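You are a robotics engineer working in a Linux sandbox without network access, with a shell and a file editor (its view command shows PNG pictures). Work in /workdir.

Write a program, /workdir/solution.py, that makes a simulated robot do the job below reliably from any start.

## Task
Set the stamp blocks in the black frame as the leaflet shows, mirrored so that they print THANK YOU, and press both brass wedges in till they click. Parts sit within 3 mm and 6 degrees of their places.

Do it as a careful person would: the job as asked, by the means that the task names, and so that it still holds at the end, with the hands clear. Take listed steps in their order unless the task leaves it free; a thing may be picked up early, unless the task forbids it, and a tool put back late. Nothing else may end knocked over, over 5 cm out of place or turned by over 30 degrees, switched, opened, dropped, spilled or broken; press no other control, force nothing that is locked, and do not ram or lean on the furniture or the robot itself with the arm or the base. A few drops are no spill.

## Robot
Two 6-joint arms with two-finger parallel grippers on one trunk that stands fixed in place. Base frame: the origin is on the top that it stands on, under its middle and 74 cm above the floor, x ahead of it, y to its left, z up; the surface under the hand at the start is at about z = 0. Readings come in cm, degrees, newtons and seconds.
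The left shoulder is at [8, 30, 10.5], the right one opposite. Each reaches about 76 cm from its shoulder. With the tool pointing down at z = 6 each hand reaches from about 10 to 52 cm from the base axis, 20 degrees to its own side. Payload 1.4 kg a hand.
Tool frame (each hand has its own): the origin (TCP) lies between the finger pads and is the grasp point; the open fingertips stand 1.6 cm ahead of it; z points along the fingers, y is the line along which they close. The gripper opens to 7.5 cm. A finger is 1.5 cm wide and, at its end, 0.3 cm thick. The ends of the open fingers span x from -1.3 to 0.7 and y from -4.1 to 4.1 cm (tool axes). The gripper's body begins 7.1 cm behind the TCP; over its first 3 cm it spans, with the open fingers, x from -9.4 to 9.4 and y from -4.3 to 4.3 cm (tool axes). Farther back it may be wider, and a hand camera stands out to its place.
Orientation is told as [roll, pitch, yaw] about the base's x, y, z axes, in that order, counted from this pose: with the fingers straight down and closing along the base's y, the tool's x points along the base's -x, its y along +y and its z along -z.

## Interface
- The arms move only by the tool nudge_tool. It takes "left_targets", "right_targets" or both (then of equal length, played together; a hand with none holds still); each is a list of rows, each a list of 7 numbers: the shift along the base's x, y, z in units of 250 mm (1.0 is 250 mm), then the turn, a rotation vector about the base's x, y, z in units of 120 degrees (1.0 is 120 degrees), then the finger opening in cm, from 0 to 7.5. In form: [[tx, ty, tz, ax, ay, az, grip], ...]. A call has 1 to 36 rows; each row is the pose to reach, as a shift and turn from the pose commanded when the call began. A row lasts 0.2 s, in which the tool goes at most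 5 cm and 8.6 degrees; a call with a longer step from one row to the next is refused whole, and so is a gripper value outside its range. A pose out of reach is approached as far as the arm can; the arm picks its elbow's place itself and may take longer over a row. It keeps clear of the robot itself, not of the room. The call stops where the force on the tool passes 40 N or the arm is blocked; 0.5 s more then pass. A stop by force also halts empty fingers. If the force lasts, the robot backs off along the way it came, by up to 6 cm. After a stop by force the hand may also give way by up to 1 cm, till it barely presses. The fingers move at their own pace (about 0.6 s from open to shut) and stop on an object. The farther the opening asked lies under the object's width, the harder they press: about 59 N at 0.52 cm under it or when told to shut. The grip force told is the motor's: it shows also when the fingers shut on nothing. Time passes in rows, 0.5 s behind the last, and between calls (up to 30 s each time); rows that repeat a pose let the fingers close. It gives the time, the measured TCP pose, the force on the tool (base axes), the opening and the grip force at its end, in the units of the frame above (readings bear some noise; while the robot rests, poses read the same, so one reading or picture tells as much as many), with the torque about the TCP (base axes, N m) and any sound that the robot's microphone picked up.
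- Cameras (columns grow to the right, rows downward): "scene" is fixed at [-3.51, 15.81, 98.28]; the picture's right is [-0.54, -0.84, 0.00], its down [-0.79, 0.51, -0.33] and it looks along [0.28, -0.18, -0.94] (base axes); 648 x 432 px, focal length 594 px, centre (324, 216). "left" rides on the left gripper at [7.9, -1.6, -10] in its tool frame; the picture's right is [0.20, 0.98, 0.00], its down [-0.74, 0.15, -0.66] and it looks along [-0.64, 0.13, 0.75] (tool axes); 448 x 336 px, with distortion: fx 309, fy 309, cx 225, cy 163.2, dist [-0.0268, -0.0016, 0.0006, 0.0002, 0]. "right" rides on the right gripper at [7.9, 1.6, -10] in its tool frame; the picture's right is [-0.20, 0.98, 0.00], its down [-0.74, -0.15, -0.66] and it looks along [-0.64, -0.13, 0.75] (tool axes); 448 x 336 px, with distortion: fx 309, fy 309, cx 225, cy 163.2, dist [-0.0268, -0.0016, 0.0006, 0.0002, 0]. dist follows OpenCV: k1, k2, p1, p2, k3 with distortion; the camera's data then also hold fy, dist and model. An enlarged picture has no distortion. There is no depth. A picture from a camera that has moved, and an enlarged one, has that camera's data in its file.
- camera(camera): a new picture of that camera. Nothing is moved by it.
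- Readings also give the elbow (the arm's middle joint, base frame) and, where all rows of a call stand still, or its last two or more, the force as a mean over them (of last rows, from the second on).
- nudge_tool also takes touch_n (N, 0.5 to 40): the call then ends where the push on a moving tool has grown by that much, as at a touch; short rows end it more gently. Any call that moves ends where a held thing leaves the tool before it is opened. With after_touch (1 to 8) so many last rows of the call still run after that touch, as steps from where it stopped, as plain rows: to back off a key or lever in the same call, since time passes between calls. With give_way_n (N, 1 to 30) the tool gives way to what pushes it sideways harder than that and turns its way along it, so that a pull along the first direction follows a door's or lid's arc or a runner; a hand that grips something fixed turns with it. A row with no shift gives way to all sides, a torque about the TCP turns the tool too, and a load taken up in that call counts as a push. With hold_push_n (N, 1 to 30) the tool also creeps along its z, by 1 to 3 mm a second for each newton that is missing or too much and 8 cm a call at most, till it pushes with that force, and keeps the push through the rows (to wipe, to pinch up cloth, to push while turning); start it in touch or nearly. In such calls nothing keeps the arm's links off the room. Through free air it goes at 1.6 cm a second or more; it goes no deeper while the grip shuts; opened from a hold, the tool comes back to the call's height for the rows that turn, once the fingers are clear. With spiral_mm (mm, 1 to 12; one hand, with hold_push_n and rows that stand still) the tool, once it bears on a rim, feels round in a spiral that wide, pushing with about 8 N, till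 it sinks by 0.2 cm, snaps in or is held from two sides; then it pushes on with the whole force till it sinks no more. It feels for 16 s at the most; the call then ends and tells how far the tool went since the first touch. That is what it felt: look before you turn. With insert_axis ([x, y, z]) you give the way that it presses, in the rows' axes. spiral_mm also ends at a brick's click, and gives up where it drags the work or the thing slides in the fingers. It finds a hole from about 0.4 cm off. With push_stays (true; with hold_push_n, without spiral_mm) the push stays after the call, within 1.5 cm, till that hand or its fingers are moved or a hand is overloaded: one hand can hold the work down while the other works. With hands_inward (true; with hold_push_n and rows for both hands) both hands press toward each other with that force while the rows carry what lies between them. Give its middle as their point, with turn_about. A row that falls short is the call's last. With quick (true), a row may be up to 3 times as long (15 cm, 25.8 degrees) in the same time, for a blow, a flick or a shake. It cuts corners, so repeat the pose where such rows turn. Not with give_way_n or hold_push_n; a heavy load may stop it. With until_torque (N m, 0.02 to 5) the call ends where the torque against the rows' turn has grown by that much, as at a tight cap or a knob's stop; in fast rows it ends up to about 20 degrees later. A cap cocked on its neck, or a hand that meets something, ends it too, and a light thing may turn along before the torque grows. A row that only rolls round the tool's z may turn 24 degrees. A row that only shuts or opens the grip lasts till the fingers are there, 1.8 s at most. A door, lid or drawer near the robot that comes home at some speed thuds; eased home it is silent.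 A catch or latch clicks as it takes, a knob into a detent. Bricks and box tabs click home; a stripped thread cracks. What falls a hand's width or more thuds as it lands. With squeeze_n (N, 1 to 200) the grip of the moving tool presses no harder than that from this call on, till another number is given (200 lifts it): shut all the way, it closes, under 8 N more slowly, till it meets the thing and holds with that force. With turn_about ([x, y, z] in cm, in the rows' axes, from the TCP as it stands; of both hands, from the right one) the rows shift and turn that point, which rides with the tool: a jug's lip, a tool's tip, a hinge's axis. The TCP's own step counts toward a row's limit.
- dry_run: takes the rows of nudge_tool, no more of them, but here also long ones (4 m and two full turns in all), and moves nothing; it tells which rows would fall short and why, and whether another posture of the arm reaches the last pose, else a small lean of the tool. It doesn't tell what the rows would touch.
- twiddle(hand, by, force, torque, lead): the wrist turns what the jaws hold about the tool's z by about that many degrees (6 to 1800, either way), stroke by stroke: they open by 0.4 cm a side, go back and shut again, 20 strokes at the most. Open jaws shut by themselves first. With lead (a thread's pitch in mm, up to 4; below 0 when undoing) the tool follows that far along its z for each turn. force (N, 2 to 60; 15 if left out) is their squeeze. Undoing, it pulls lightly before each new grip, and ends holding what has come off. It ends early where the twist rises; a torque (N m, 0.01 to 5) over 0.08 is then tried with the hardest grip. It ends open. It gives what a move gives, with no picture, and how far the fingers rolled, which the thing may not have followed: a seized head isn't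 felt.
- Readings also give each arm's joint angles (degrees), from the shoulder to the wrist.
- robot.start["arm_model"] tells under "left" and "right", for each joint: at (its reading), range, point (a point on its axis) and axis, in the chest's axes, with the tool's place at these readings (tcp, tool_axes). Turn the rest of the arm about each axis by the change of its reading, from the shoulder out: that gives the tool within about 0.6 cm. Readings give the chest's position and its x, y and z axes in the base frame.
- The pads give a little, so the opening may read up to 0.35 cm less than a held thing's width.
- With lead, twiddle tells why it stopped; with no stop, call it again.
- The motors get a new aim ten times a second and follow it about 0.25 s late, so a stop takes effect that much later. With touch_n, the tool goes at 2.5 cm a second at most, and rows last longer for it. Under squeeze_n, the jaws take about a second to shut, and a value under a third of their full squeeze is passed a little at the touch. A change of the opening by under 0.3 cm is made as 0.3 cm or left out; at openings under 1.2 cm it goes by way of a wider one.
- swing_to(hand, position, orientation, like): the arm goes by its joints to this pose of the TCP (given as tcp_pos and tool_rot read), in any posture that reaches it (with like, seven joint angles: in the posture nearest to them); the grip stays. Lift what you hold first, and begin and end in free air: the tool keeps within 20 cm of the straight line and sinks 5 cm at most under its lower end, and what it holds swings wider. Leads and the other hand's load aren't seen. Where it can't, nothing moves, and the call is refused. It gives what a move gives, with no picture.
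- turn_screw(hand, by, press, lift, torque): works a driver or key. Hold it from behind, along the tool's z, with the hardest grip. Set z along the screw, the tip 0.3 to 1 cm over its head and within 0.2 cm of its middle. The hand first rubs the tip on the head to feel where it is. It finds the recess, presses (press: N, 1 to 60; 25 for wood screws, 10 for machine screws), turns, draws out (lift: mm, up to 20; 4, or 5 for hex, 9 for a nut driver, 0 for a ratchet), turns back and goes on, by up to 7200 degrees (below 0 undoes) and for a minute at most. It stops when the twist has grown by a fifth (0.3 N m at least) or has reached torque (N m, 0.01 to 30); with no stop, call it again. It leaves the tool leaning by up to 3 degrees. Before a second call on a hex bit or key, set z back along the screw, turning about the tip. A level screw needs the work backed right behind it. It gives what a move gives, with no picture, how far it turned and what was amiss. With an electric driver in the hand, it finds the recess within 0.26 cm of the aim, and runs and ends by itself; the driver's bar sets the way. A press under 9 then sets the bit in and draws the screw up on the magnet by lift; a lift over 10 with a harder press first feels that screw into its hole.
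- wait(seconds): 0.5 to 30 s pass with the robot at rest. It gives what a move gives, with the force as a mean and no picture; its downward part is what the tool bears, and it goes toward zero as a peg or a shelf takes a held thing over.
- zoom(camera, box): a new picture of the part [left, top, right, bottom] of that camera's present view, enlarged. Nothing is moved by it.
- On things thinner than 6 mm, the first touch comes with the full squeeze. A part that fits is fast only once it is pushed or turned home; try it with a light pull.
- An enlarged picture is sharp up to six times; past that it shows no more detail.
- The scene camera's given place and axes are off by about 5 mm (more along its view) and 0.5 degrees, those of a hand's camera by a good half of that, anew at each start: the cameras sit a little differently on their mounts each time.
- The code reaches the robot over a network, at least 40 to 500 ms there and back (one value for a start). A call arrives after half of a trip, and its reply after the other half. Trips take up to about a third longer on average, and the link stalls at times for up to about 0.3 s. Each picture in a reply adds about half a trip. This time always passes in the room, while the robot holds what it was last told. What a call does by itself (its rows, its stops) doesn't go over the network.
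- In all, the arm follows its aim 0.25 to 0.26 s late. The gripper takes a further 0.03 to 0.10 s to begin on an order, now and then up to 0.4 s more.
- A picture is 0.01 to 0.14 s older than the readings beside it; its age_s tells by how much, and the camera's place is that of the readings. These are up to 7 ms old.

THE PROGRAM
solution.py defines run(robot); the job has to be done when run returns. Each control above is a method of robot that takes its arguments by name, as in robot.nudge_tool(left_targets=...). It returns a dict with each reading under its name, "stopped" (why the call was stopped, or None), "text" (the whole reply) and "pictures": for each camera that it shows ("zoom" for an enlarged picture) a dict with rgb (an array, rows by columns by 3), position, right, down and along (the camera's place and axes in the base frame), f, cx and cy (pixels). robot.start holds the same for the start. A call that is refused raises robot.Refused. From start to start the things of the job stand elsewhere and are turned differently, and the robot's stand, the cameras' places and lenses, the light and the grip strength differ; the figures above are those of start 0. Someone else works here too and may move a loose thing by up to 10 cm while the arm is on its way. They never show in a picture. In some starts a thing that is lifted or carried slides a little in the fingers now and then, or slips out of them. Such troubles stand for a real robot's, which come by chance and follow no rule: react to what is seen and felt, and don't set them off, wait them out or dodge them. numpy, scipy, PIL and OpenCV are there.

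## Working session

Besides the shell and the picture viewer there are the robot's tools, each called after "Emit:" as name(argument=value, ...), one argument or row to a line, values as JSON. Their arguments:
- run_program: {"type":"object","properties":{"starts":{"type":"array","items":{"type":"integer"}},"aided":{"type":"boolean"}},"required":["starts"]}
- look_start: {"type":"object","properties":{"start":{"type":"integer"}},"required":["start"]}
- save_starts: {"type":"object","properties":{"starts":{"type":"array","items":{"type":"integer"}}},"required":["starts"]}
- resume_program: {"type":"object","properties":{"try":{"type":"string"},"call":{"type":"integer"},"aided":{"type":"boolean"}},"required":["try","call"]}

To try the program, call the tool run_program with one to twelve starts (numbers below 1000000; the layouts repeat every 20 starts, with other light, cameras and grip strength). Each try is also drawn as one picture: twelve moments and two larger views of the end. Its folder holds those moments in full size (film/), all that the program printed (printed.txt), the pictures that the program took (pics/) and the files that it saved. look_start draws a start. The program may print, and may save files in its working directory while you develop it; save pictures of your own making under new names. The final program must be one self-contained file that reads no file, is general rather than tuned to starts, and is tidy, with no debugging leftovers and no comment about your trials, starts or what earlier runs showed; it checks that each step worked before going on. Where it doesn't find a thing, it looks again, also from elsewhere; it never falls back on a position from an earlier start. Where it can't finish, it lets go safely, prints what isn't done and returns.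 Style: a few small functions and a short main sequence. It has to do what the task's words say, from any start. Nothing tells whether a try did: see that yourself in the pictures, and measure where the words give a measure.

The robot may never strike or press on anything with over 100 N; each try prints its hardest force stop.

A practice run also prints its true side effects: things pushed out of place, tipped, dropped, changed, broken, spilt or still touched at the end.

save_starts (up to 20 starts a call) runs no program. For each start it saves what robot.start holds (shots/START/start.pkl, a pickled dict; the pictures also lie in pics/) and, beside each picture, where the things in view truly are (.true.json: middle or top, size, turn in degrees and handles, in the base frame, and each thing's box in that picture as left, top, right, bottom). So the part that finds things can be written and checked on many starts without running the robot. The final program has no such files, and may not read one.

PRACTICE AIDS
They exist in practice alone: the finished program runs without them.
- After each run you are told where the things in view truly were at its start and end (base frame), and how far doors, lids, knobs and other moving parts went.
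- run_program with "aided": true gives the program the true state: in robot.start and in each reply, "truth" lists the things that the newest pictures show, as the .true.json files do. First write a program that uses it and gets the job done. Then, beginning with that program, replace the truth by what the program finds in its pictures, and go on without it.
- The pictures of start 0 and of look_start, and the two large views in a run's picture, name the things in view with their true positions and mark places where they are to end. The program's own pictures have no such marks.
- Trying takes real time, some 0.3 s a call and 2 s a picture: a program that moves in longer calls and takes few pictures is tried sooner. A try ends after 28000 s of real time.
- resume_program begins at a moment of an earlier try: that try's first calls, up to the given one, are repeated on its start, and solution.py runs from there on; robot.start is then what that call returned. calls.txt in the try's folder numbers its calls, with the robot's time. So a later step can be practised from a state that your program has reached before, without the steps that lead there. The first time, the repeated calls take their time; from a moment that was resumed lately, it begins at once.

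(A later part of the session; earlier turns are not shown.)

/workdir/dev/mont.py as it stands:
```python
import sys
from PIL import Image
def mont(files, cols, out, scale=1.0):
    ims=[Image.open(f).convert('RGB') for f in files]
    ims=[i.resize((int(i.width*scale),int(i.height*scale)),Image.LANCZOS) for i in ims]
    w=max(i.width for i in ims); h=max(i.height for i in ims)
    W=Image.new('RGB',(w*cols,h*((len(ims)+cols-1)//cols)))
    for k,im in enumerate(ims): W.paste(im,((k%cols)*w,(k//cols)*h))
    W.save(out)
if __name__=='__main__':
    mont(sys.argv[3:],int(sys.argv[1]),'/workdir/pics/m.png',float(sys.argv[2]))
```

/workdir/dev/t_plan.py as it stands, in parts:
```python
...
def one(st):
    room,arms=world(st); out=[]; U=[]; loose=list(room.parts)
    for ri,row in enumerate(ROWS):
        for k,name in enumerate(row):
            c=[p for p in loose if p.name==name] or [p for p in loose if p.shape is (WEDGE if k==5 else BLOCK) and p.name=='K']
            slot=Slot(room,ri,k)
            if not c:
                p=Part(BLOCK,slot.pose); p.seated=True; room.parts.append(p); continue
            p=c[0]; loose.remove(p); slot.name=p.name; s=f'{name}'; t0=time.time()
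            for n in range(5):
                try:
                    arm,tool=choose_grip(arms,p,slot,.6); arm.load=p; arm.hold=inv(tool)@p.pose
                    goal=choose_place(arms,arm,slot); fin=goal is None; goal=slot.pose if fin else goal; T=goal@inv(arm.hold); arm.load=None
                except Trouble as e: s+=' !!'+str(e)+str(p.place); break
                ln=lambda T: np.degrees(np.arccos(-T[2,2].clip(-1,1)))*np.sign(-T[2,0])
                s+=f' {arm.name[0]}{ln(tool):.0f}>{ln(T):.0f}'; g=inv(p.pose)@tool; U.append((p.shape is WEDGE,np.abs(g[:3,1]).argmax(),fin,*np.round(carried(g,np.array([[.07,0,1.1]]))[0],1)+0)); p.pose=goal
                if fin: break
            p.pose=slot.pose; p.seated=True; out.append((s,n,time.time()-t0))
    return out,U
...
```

```bash
cd /workdir; grep -n "frame sup\|check \|====" runs/022_start35/dbg.txt | cut -c1-150 | head -30; sed -n 128,175p runs/022_start35/dbg.txt | cut -c1-170; echo; for s in 30 31 33 35 36 37 38 39; do grep "frame sup" runs/022_start$s/dbg.txt | sed 's/.*err \[//; s/\].*//' | awk '{a=$1<0?-$1:$1; b=$2<0?-$2:$2; if(a>ma)ma=a; if(b>mb)mb=b} END{print ma,mb}'; done
```

```text
23:  62   118  ==== advance K cpu 20
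44:  91   175     frame sup 3.79 sh 0.40 [ 0.   -0.02  0.11] err [ 0.   -0.02  0.  ] yaw -90/-90.0 tilt 0/0
52: 100   191    check True K TRUE err [0.04 0.03 0.  ] yaw -90/-90.0 tilt 0/0
53: 100   191  ==== advance N cpu 28
64: 111   209     frame sup 3.92 sh 0.37 [ 0.   -0.05 -0.1 ] err [ 0.   -0.07  0.  ] yaw -90/-90.0 tilt 0/0
72: 120   226    check True N TRUE err [-0.05 -0.13  0.  ] yaw -90/-90.0 tilt 0/0
73: 120   226  ==== advance A cpu 31
84: 131   246     frame sup 3.83 sh 0.42 [-0.01  0.   -0.05] err [-0.01 -0.06  0.  ] yaw -90/-90.0 tilt 0/0
92: 140   262    check True A TRUE err [-0.06 -0.14  0.  ] yaw -90/-90.0 tilt 0/0
93: 140   262  ==== advance H cpu 34
115: 174   329     frame sup 3.46 sh 0.48 [ 0.01 -0.04  0.02] err [ 0.  -0.1  0. ] yaw -90/-90.0 tilt 0/0
123: 183   345    check True H TRUE err [-0.05 -0.18  0.  ] yaw -90/-90.0 tilt 0/0
124: 183   345  ==== advance T cpu 42
135: 194   366     frame sup 3.14 sh 0.53 [-0.   -0.06 -0.1 ] err [-0.   -0.16  0.  ] yaw -90/-90.0 tilt 0/0
143: 203   382    check False T TRUE err [ 0.04 -0.26  0.  ] yaw -90/-90.0 tilt 0/0
144: 206   388    check False T TRUE err [ 0.04 -0.26  0.  ] yaw -90/-90.0 tilt 0/0
157: 217   407     frame sup 2.33 sh 0.52 [-0.01  0.15  0.16] err [-0.01 -0.    0.  ] yaw -90/-90.0 tilt 0/0
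165: 226   424    check True T TRUE err [-0.06 -0.1   0.  ] yaw -90/-90.0 tilt 0/0
166: 226   424  ==== advance wedge cpu 49
198: 278   553     frame sup 1.06 sh 0.64 [-0.02  0.21  0.08] err [-0.03  0.2   0.  ] yaw -90/-90.0 tilt 0/0
206: 287   570    check True wedge TRUE err [ 0.03  0.25 -0.15] yaw -90/-90.0 tilt 0/0
207: 287   570  ==== lock wedge cpu 89
209: 289   574    frame sup 3.47 sh 0.78 [ 0.02 -0.15 -0.1 ] err [-0.    0.05  0.  ] yaw -90/-90.0 tilt 0/0
215: 295   584  ==== advance flower cpu 90
225: 305   596     frame sup 2.06 sh 0.38 [-0.02 -0.03  0.07] err [-0.02  0.02  0.  ] yaw -90/-90.0 tilt 0/0
233: 314   613    check True flower TRUE err [-0.08 -0.03  0.  ] yaw -90/-90.0 tilt 0/0
234: 314   613  ==== advance U cpu 92
247: 331   638     frame sup 2.26 sh 0.33 [ 0.   -0.05  0.08] err [-0.02 -0.03  0.  ] yaw -90/-90.0 tilt 0/0
255: 340   656    check True U TRUE err [0.02 0.1  0.  ] yaw -90/-89.0 tilt 0/0
256: 340   656  ==== advance O cpu 98
 186   351     measure new m 2.05 sh 0.75 T [ 21.87 -19.64   1.8 ] up[ 0. -0.  1.] ev[5.5 1.  0.  0. ] err [ 0.02  0.06 -0.  ] yaw 1/-178.0 tilt 0/0
 187   351     measure known m 3.26 sh 1.00 T [ 21.86 -19.65   1.8 ] up[-0. -0.  1.] ev[7.66 1.68 0.   0.  ] err [0.01 0.05 0.  ] yaw -178/-178.0 tilt 0/0
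 187   351     grip right lean 30 pad [ 0.48 -0.    0.88] axis 1 [ 49. -39. 151.  48. -21. -43.]
 190   357     reach 1 [-0.08 -0.05 -0.02  0.42  0.26  0.05]
 192   360    taken right opening 1.87
 192   360    place slot
 192   360    insert right lean 30
 194   366     frame sup 3.14 sh 0.53 [-0.   -0.06 -0.1 ] err [-0.   -0.16  0.  ] yaw -90/-90.0 tilt 0/0
 195   366     see_load True change [-0.1  -0.09  0.04 -0.04  0.53 -0.03] err [-0.01  0.01  0.02] yaw -90/-89.0 tilt 0/1
 196   370      at [ 0.51  0.23  2.89  7.67 -0.26  0.13] F [0.4 0.5 0.7] 8 
 197   371      at [ 0.47  0.22  1.56  7.9   0.11 -0.28] F [0.6 0.1 0.5] 3 
 198   376     at [ 0.62 -0.01 -0.06 -0.06 -0.61  0.11] F [ 0.1 -1.4  1.5] 22 
 199   378     at [-0.46  0.02  0.13 -0.1   0.99  0.59] F [ 1.4 -0.5 -0.5] 6 
 200   379     at [-0.44 -0.01  0.13 -0.24  0.87  0.21] F [ 2.  -0.6 -0.9] 2 
 201   380     tip [-0.32  0.02  0.61] F [0.3 0.5 0.3] 1 
 203   382    check False T TRUE err [ 0.04 -0.26  0.  ] yaw -90/-90.0 tilt 0/0
 206   388    check False T TRUE err [ 0.04 -0.26  0.  ] yaw -90/-90.0 tilt 0/0
 207   388    measure known m 0.50 sh 1.00 [33.39 -8.16  2.8 ] err [-0.13  0.51  1.93] yaw -78/-90.0 tilt 100/0
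 207   388    TROUBLE in advance the part does not sit in its slot
 207   388    examine T [33.39 -8.16  2.8 ] up[0. 0. 1.] ev[7.66 1.68 0.   0.  ]
 207   388    examine T [33.39 -8.16  2.8 ] up[0. 0. 1.] ev[7.66 1.68 0.   0.  ]
 207   388    take T [33.39 -8.16  2.8 ] up[0. 0. 1.] ev[7.66 1.68 0.   0.  ]
 207   388     grip right lean 50 pad [0.48 0.   0.84] axis 1 [ 22.   0. 131.  26.  45.  58.]
 210   397     measure known m 0.98 sh 0.66 T [33.28 -8.34  3.  ] up[0. 0. 1.] ev[8.   2.14 0.   0.  ] err [-0.07 -0.44  0.2 ] yaw -92/-90.0 tilt 0/0
 210   397     grip right lean 50 pad [0.48 0.   0.84] axis 1 [ 22.  -1. 133.  25.  45.  56.]
 213   403     reach 1 [-0.05  0.09 -0.04 -0.06  0.17  0.08]
 215   406    taken right opening 1.87
 215   406    place slot
 215   406    insert right lean 50
 217   407     frame sup 2.33 sh 0.52 [-0.01  0.15  0.16] err [-0.01 -0.    0.  ] yaw -90/-90.0 tilt 0/0
 218   407     see_load True change [-0.15  0.07 -0.09 -0.01 -0.04  0.04] err [-0.18 -0.55  0.21] yaw -90/-90.0 tilt 0/0
 219   411      at [ 0.48  0.17  2.89  7.36 -0.03 -0.11] F [-0.2  0.6 -0.3] 8 
 220   413      at [ 0.47  0.3   1.46  8.3  -0.03 -0.15] F [0.2 0.3 0.9] 3 
 221   418     at [ 0.38 -0.11  0.16  0.25  0.51  0.23] F [ 0.2 -2.   0.9] 22 
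 222   419     at [ 0.11 -0.03  0.2  -0.77 -0.14 -0.6 ] F [ 5.2 -0.3  2.3] 5 
 223   421     at [ 0.18 -0.08  0.2  -0.78 -0.14 -0.65] F [ 3.3 -0.7  1.1] 2 
 224   422     tip [ 0.39 -0.01  0.58] F [ 0.3 -0.5  0.7] 1 
 226   424    check True T TRUE err [-0.06 -0.1   0.  ] yaw -90/-90.0 tilt 0/0
 226   424  ==== advance wedge cpu 49
 226   424    examine wedge [28.89  8.09  1.25] up[ 1.  0. -0.] ev[3.35 1.8  2.01 2.41]
 226   424    take wedge [28.89  8.09  1.25] up[ 1.  0. -0.] ev[3.35 1.8  2.01 2.41]
 226   424     grip left lean -0 pad [ 0.33 -0.    0.  ] axis 2 [ -54.   10.  116.   54.   -1. -102.]
 231   443     measure known m 3.36 sh 1.00 wedge [28.87  8.05  1.25] up[ 1. -0.  0.] ev[5.11 3.04 3.57 3.92] err [ 0.02 -0.05 -0.05] yaw -45/12.0 tilt 90/90
 231   443     grip left lean 0 pad [ 0.33  0.   -0.  ] axis 2 [ -54.   10.  116.   54.   -1. -102.]
 235   454     reach 2 [ 0.    0.    0.04  0.03 -0.11 -0.14]
 237   458    taken left opening 2.18
 237   458    place (array([41.75, 14.5 ,  1.25]), array([1., 0., 0.]), 'lean 0')
 237   458    put_down

0.1 0.23
0.08 0.15
0.05 0.11
0.12 0.2
0.14 0.17
0.06 0.15
0.07 0.1
0.04 0.19
```

```bash
cd /workdir/dev; export OMP_NUM_THREADS=1 OPENBLAS_NUM_THREADS=1; sed -i 's/arm.hold=inv(tool)@p.pose$/arm.hold=squared(inv(tool)@p.pose)/' t_plan.py; grep -n squared t_plan.py; cat > t_p6.py <<'E'
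from t_plan import *
o=one(2); print(' | '.join(x[0]+' %.0fs'%x[2] for x in o[0]))
import resource; print('peak MB',resource.getrusage(resource.RUSAGE_SELF).ru_maxrss/1e3)
E
python3 t_p6.py; cat src/c_view.py
```

```text
28:                    arm,tool=choose_grip(arms,p,slot,.6); arm.load=p; arm.hold=squared(inv(tool)@p.pose)
K l0>0 0s | N l15>15 l0>0 2s | A l-0>0 0s | H l-20>-15 l50>-40 l0>0 17s | T l-0>0 0s | wedge l-36>50 l0>0 10s | flower r15>15 0s | U l-0>0 0s | Y r30>30 0s | wedge l27>0 r-36>54 10s
peak MB 438.612
# ---------------------------------------------------------------- pictures

MAT = np.array([24, 12, .6])
GRID = np.array([22, 10])


class View:
    """A picture, with its camera's pose and lens, and what in it is hidden by the fingers."""

    def __init__(self, picture):
        self.rgb = picture['rgb']
        self.focal, self.centre = picture['f'], np.array([picture['cx'], picture['cy']])
        axes = np.stack([picture[name] for name in ('right', 'down', 'along')], 1)
        self.pose = pose(picture['position'], Rotation.from_matrix(axes).as_matrix())
        self.size = np.array(self.rgb.shape[1::-1])
        self.free = np.ones(self.rgb.shape[:2], np.uint8)
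        self.shade = np.log(self.rgb.astype(np.float32) + 10)
        self.tones = self.shade @ np.float32([[.4, .7, .7], [.4, 0, -.7], [.2, -.7, 0]])
        self.grey = cv2.GaussianBlur(self.tones[..., 0], (0, 0), 1)
        self.warmth = cv2.GaussianBlur(self.shade[..., 0] - self.shade[..., 2], (0, 0), 1.2)
        self.on_mat = cv2.erode((self.warmth < -.22).astype(np.float32), np.ones((5, 5)))

    @property
    def eye(self):
        return self.pose[:3, 3]

    def pixels(self, points):
        local = (points - self.eye) @ self.pose[:3, :3]
        return local[..., :2] / np.maximum(local[..., 2:], .1) * self.focal + self.centre

    def rays(self, pixels):
        return np.concatenate([(pixels - self.centre) / self.focal, np.ones(pixels.shape[:-1] + (1,))], -1)

    def ground(self, pixels, height):
        rays = self.rays(pixels) @ self.pose[:3, :3].T
        return self.eye + rays * (height - self.eye[2]) / np.minimum(rays[..., 2:], -1e-3)

    def shows(self, points):
        return sample(self.free, self.pixels(points)) > 0

    def colours(self):
        """Masks of the mat's blue, of wood and brass, and of what has no colour."""
        mat, warm = self.warmth < -.22, self.warmth > .29
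        return [mask & (self.free > 0) for mask in (mat, warm, ~mat & ~warm)]


def sample(image, pixels):
    """The image's values at these pixels; zero outside."""
    flat = np.clip(pixels, -9, 9999).reshape(-1, 2).astype(np.float32)
    padded = np.concatenate([flat, np.zeros((-len(flat) % 512 + 512, 2), np.float32)]).reshape(-1, 512, 2)
    values = cv2.remap(image, padded, None, cv2.INTER_LINEAR)
    return values.reshape((-1,) + image.shape[2:])[:len(flat)].reshape(pixels.shape[:-1] + image.shape[2:])


def find_pattern(votes, pattern, middle, reach, turns):
    """The level pose near middle at which a pattern of (x, y, half x, half y, weight) gathers most votes."""
    step, best = .25, (-np.inf, None)
    xs, ys = (np.arange(-side, side + .01, step) for side in reach)
    for angle in turns:
        frame = middle @ turn(Z, angle)
        points = carried(frame, lattice(xs, ys, [0]))
        above = votes(points).reshape(len(xs), len(ys)).astype(np.float32)
        score = sum(weight * ndimage.shift(cv2.boxFilter(above, -1, (int(2 * hy / step) | 1, int(2 * hx / step) | 1),
                                                         normalize=False, borderType=cv2.BORDER_CONSTANT),
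                                           (-x / step, -y / step), order=0) for x, y, hx, hy, weight in pattern)
        if score.max() > best[0]:
            best = score.max(), pose(points[score.argmax()], frame[:3, :3])
    return best[1]


def find_mat(view):
    """The pose of the mat's upper face, with x along its long side, to the robot's right."""
    blue, warm, _ = view.colours()
    image = blue.astype(np.float32) - warm
    pattern = [(0, 0, *MAT[:2], 2), (0, 0, *MAT[:2] + 2, -1)]
    found = pose([28, 0, MAT[2]]) @ turn(Z, -90)
    for reach, turns in (((50, 32), np.arange(-40, 41, 4)), ((30, 18), np.arange(-3, 3.1, .5))):
        found = find_pattern(lambda points: sample(image, view.pixels(points)), pattern, found, reach, turns)
    return found


def grid_marks(view):
    """Rays to points on the mat's light lines, the planes through those lines, and their strength."""
    grey, inside = view.shade[..., :2].mean(-1), view.on_mat * view.free > 0
    gx, gy, gxx, gxy, gyy = (ndimage.gaussian_filter(grey, 1.1, order=order, truncate=5)
                             for order in ((0, 1), (1, 0), (0, 2), (1, 1), (2, 0)))
    ridge = np.maximum(-gxx - gyy, 0) * inside
    angle = np.arctan2(*(cv2.GaussianBlur(term * ridge, (0, 0), 1.5) for term in (-2 * gxy, gyy - gxx))) / 2
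    nx, ny = np.cos(angle), np.sin(angle)
    strength = -(gxx * nx * nx + 2 * gxy * nx * ny + gyy * ny * ny)
    offset = (gx * nx + gy * ny) / np.maximum(strength, 1e-6)
    on = inside & (strength > .006) & (np.abs(offset) < .55) & (np.abs(gxx + gyy + strength) < .3 * strength)
    rays = view.rays(np.argwhere(on)[:, ::-1] + np.c_[nx[on], ny[on]] * offset[on][:, None])
    return rays, unit(np.cross(rays, np.c_[-ny[on], nx[on], 0 * nx[on]])), strength[on]


def square_up(camera, planes, weights):
    """Turns the camera till the lines run along the mat's axes; tells which axis each line crosses."""
    start = camera
    for scale in (.15, .1, .06, .05, .05, .05):
        normals = planes @ camera[:3, :3].T
        runs = np.abs(normals[:, :2]).argmin(1)
        errors, slopes = (normals * np.eye(3)[runs]).sum(1), np.cross(normals, np.eye(3)[runs])
        trust, hold = weights / (1 + (errors / scale) ** 2) ** 2, .01 * weights.sum()
        step = np.linalg.solve(slopes.T * trust @ slopes + hold * np.eye(3),
                               -slopes.T @ (trust * errors) - hold * np.radians(between(start, camera)[3:]))
        camera = stepped(camera, np.r_[0, 0, 0, np.degrees(step)])
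    return camera, np.eye(3)[1 - runs], np.abs(errors) < .15


def fit_grid(camera, rays, across, weights):
    """Moves the camera till the marks lie on whole centimetres, from a good patch outward."""
    flat = rays @ camera[:3, :3].T
    flat = flat / -flat[:, 2:]
    apart = norm(flat - flat[::len(flat) // 40, None], axis=2) * camera[2, 3]
    apart = apart[((apart < 3) * weights @ across[:, :2]).min(1).argmax()]
    heights = camera[2, 3] + np.arange(-3, 3, .1)
    waves = np.exp(2j * np.pi * heights[:, None] * (flat * across).sum(1) - (apart / 3) ** 2) * weights @ across[:, :2]
    best = np.abs(waves).sum(1).argmax()
    shift = (.5 - np.angle(waves[best]) / 2 / np.pi - camera[:2, 3]) % 1 - .5
    camera = pose([*camera[:2, 3] + shift, heights[best]], camera[:3, :3])
    for scale, reach in zip((.25, .15, .15, .15, .15, .15, .15, .12, .1, .07, .05, .04, .04),
                            (3, 3, 4, 5.5, 7, 9, 12, 16, 25, 99, 99, 99, 99)):
        ways = rays @ camera[:3, :3].T
        depths = camera[2, 3] / -ways[:, 2]
        marks = camera[:3, 3] + ways * depths[:, None]
        errors = ((marks * across).sum(1) + .5) % 1 - .5
        pulls = across - Z * (ways * across).sum(1, keepdims=True) / ways[:, 2:]
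        slopes = np.c_[pulls, np.radians(np.cross(marks - camera[:3, 3], pulls))]
        trust = weights * (apart < reach) / (depths * norm(pulls, axis=1) * (1 + (errors / scale) ** 2)) ** 2
        firmness = slopes.T * trust @ slopes + 5e-6 * (trust.sum() + 1e-9) * np.eye(6)
        camera = stepped(camera, -np.linalg.solve(firmness, slopes.T @ (trust * errors)))
    good = np.abs(errors) < .06
    return camera, marks, good, inv(firmness) * trust.sum() * .0025 ** 2


def locate_camera(view, mat, doubt):
    """The camera's pose and its covariance by the mat's grid, or None where that isn't clear."""
    expected = inv(mat) @ view.pose
    rays, planes, strength = grid_marks(view)
    steep = (unit(rays) @ view.pose[2, :3]).clip(None, 0) ** 2 * view.focal / expected[2, 3] > 6
    if steep.sum() < 300:
        return None
    rays, strength = rays[steep], strength[steep]
    camera, across, straight = square_up(expected, planes[steep], strength.clip(0, .04))
    if straight.sum() < 250:
        return None
    rays, across, strength = rays[straight], across[straight], strength[straight]
    camera, marks, good, spread = fit_grid(camera, rays, across, strength.clip(0, .04))
    if good.mean() < .7:
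        return None

    # Which line is which follows from the bold fifth lines, the mat's rim and the expected pose.
    marks, across = marks[good], across[good]
    boldness = np.log(strength[good] * norm(marks - camera[:3, 3], axis=1))
    blue, warm = ((view.rays(np.argwhere(mask[::5, ::5])[:, ::-1] * 5.0) @ camera[:3, :3].T) for mask in view.colours()[:2])
    blue, warm = (camera[:2, 3] + (ways[:, :2] * camera[2, 3] / -ways[:, 2:])[ways[:, 2] < -.4] for ways in (blue, warm))
    shifts = lattice(np.arange(-5, 6), np.arange(-5, 6))[:, None]
    bold = np.round(((marks[:, :2] + shifts + GRID) * across[:, :2]).sum(-1)) % 5 == 0
    strays = ((np.abs(blue + shifts) > MAT[:2] + .2).any(-1).sum(1) + (np.abs(warm + shifts) < MAT[:2] - .2).all(-1).sum(1) / 3
              + (np.abs(marks[:, :2] + shifts) > GRID + .2).any(-1).sum(1) / 3)
    cameras = mat @ pose(shifts[:, 0] @ np.eye(3)[:2]) @ camera
    off = between(view.pose, cameras)[:, :2]
    score = (150 * (bold * (boldness - boldness.mean())).mean(1) - strays / 8
             - 5 * np.log(1 + (off @ inv(doubt[:2, :2] + .02 * np.eye(2)) * off).sum(1) / 8))
    if np.diff(np.sort(score)[-2:])[0] < 4:
        return None
    axes = np.kron(np.eye(2), mat[:3, :3])
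    return cameras[score.argmax()], axes @ spread @ axes.T + np.diag([.015] * 3 + [.05] * 3) ** 2
```

```bash
cd /workdir; ls pics | head -50
```

```text
m.png
m2.png
scenes0.png
scenes1.png
```

View /workdir/runs/022_start30/film.png

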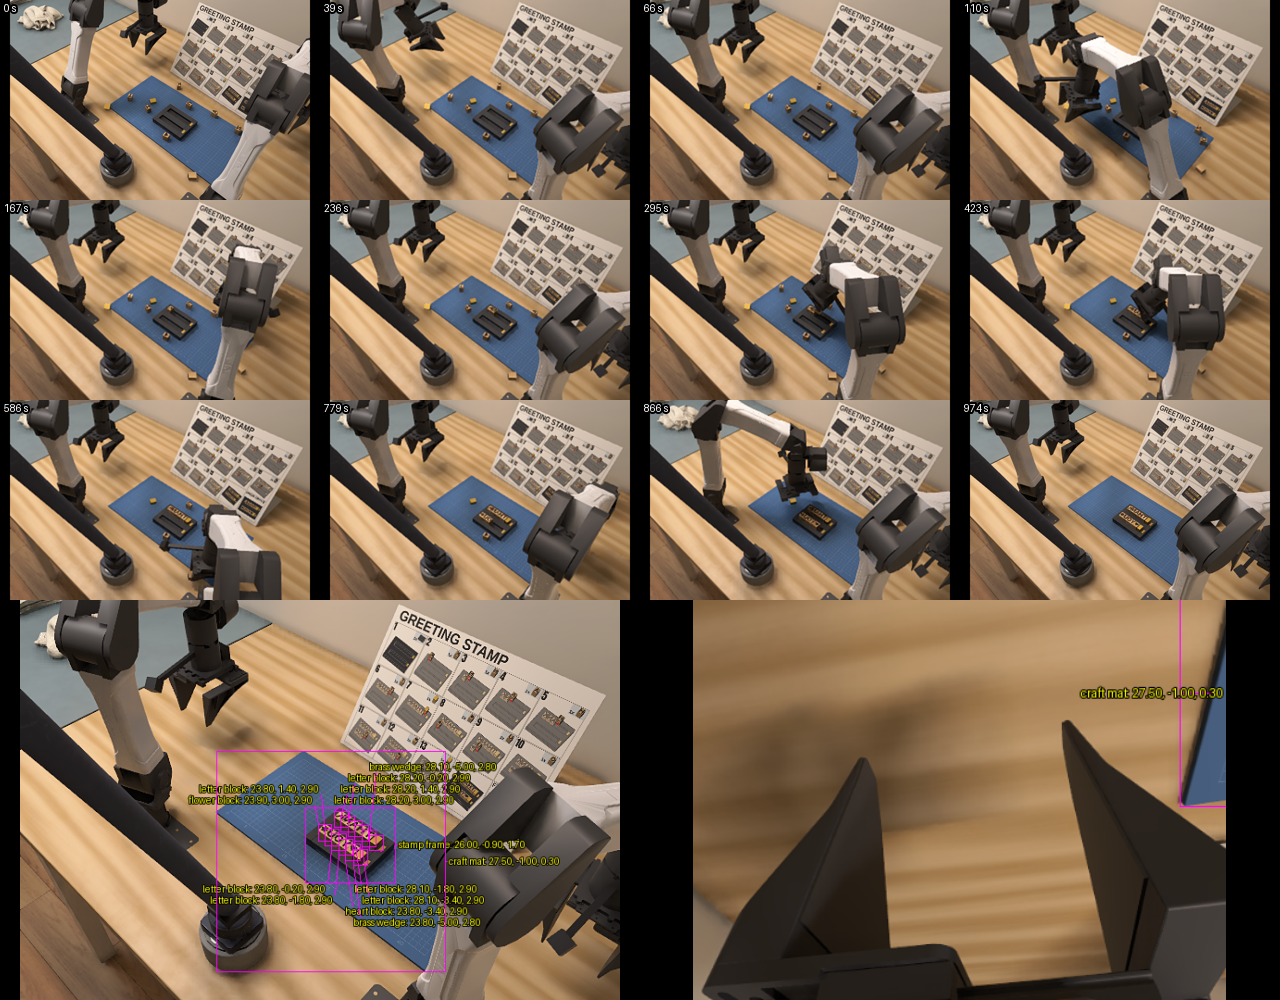

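```bash
cd /workdir; ls runs | head -12; ls runs/001*/pics runs/002*/pics runs/003*/pics runs/004*/pics 2>/dev/null | head -80
```

```text
002_start1
003_start0
004_start0
005_start0
005_start1
005_start11
005_start2
005_start4
005_start6
006_start0
006_start13
006_start3
runs/002_start1/pics:
000_left.json
000_left.png
000_right.json
000_right.png
000_scene.json
000_scene.png

runs/003_start0/pics:
000_left.json
000_left.png
000_right.json
000_right.png
000_scene.json
000_scene.png
001_zoom.json
001_zoom.png
002_zoom.json
002_zoom.png
003_zoom.json
003_zoom.png
004_zoom.json
004_zoom.png
005_zoom.json
005_zoom.png
006_zoom.json
006_zoom.png
007_zoom.json
007_zoom.png
008_zoom.json
008_zoom.png
009_zoom.json
009_zoom.png
010_zoom.json
010_zoom.png

runs/004_start0/pics:
000_left.json
000_left.png
000_right.json
000_right.png
000_scene.json
000_scene.png
004_left.json
004_left.png
007_zoom.json
007_zoom.png
009_zoom.json
009_zoom.png
010_zoom.json
010_zoom.png
011_scene.json
011_scene.png
```

```bash
cd /workdir; python3 dev/mont.py 3 0.7 runs/003_start0/pics/0*zoom.png runs/004_start0/pics/0*zoom.png
```

```text
(no output)
```

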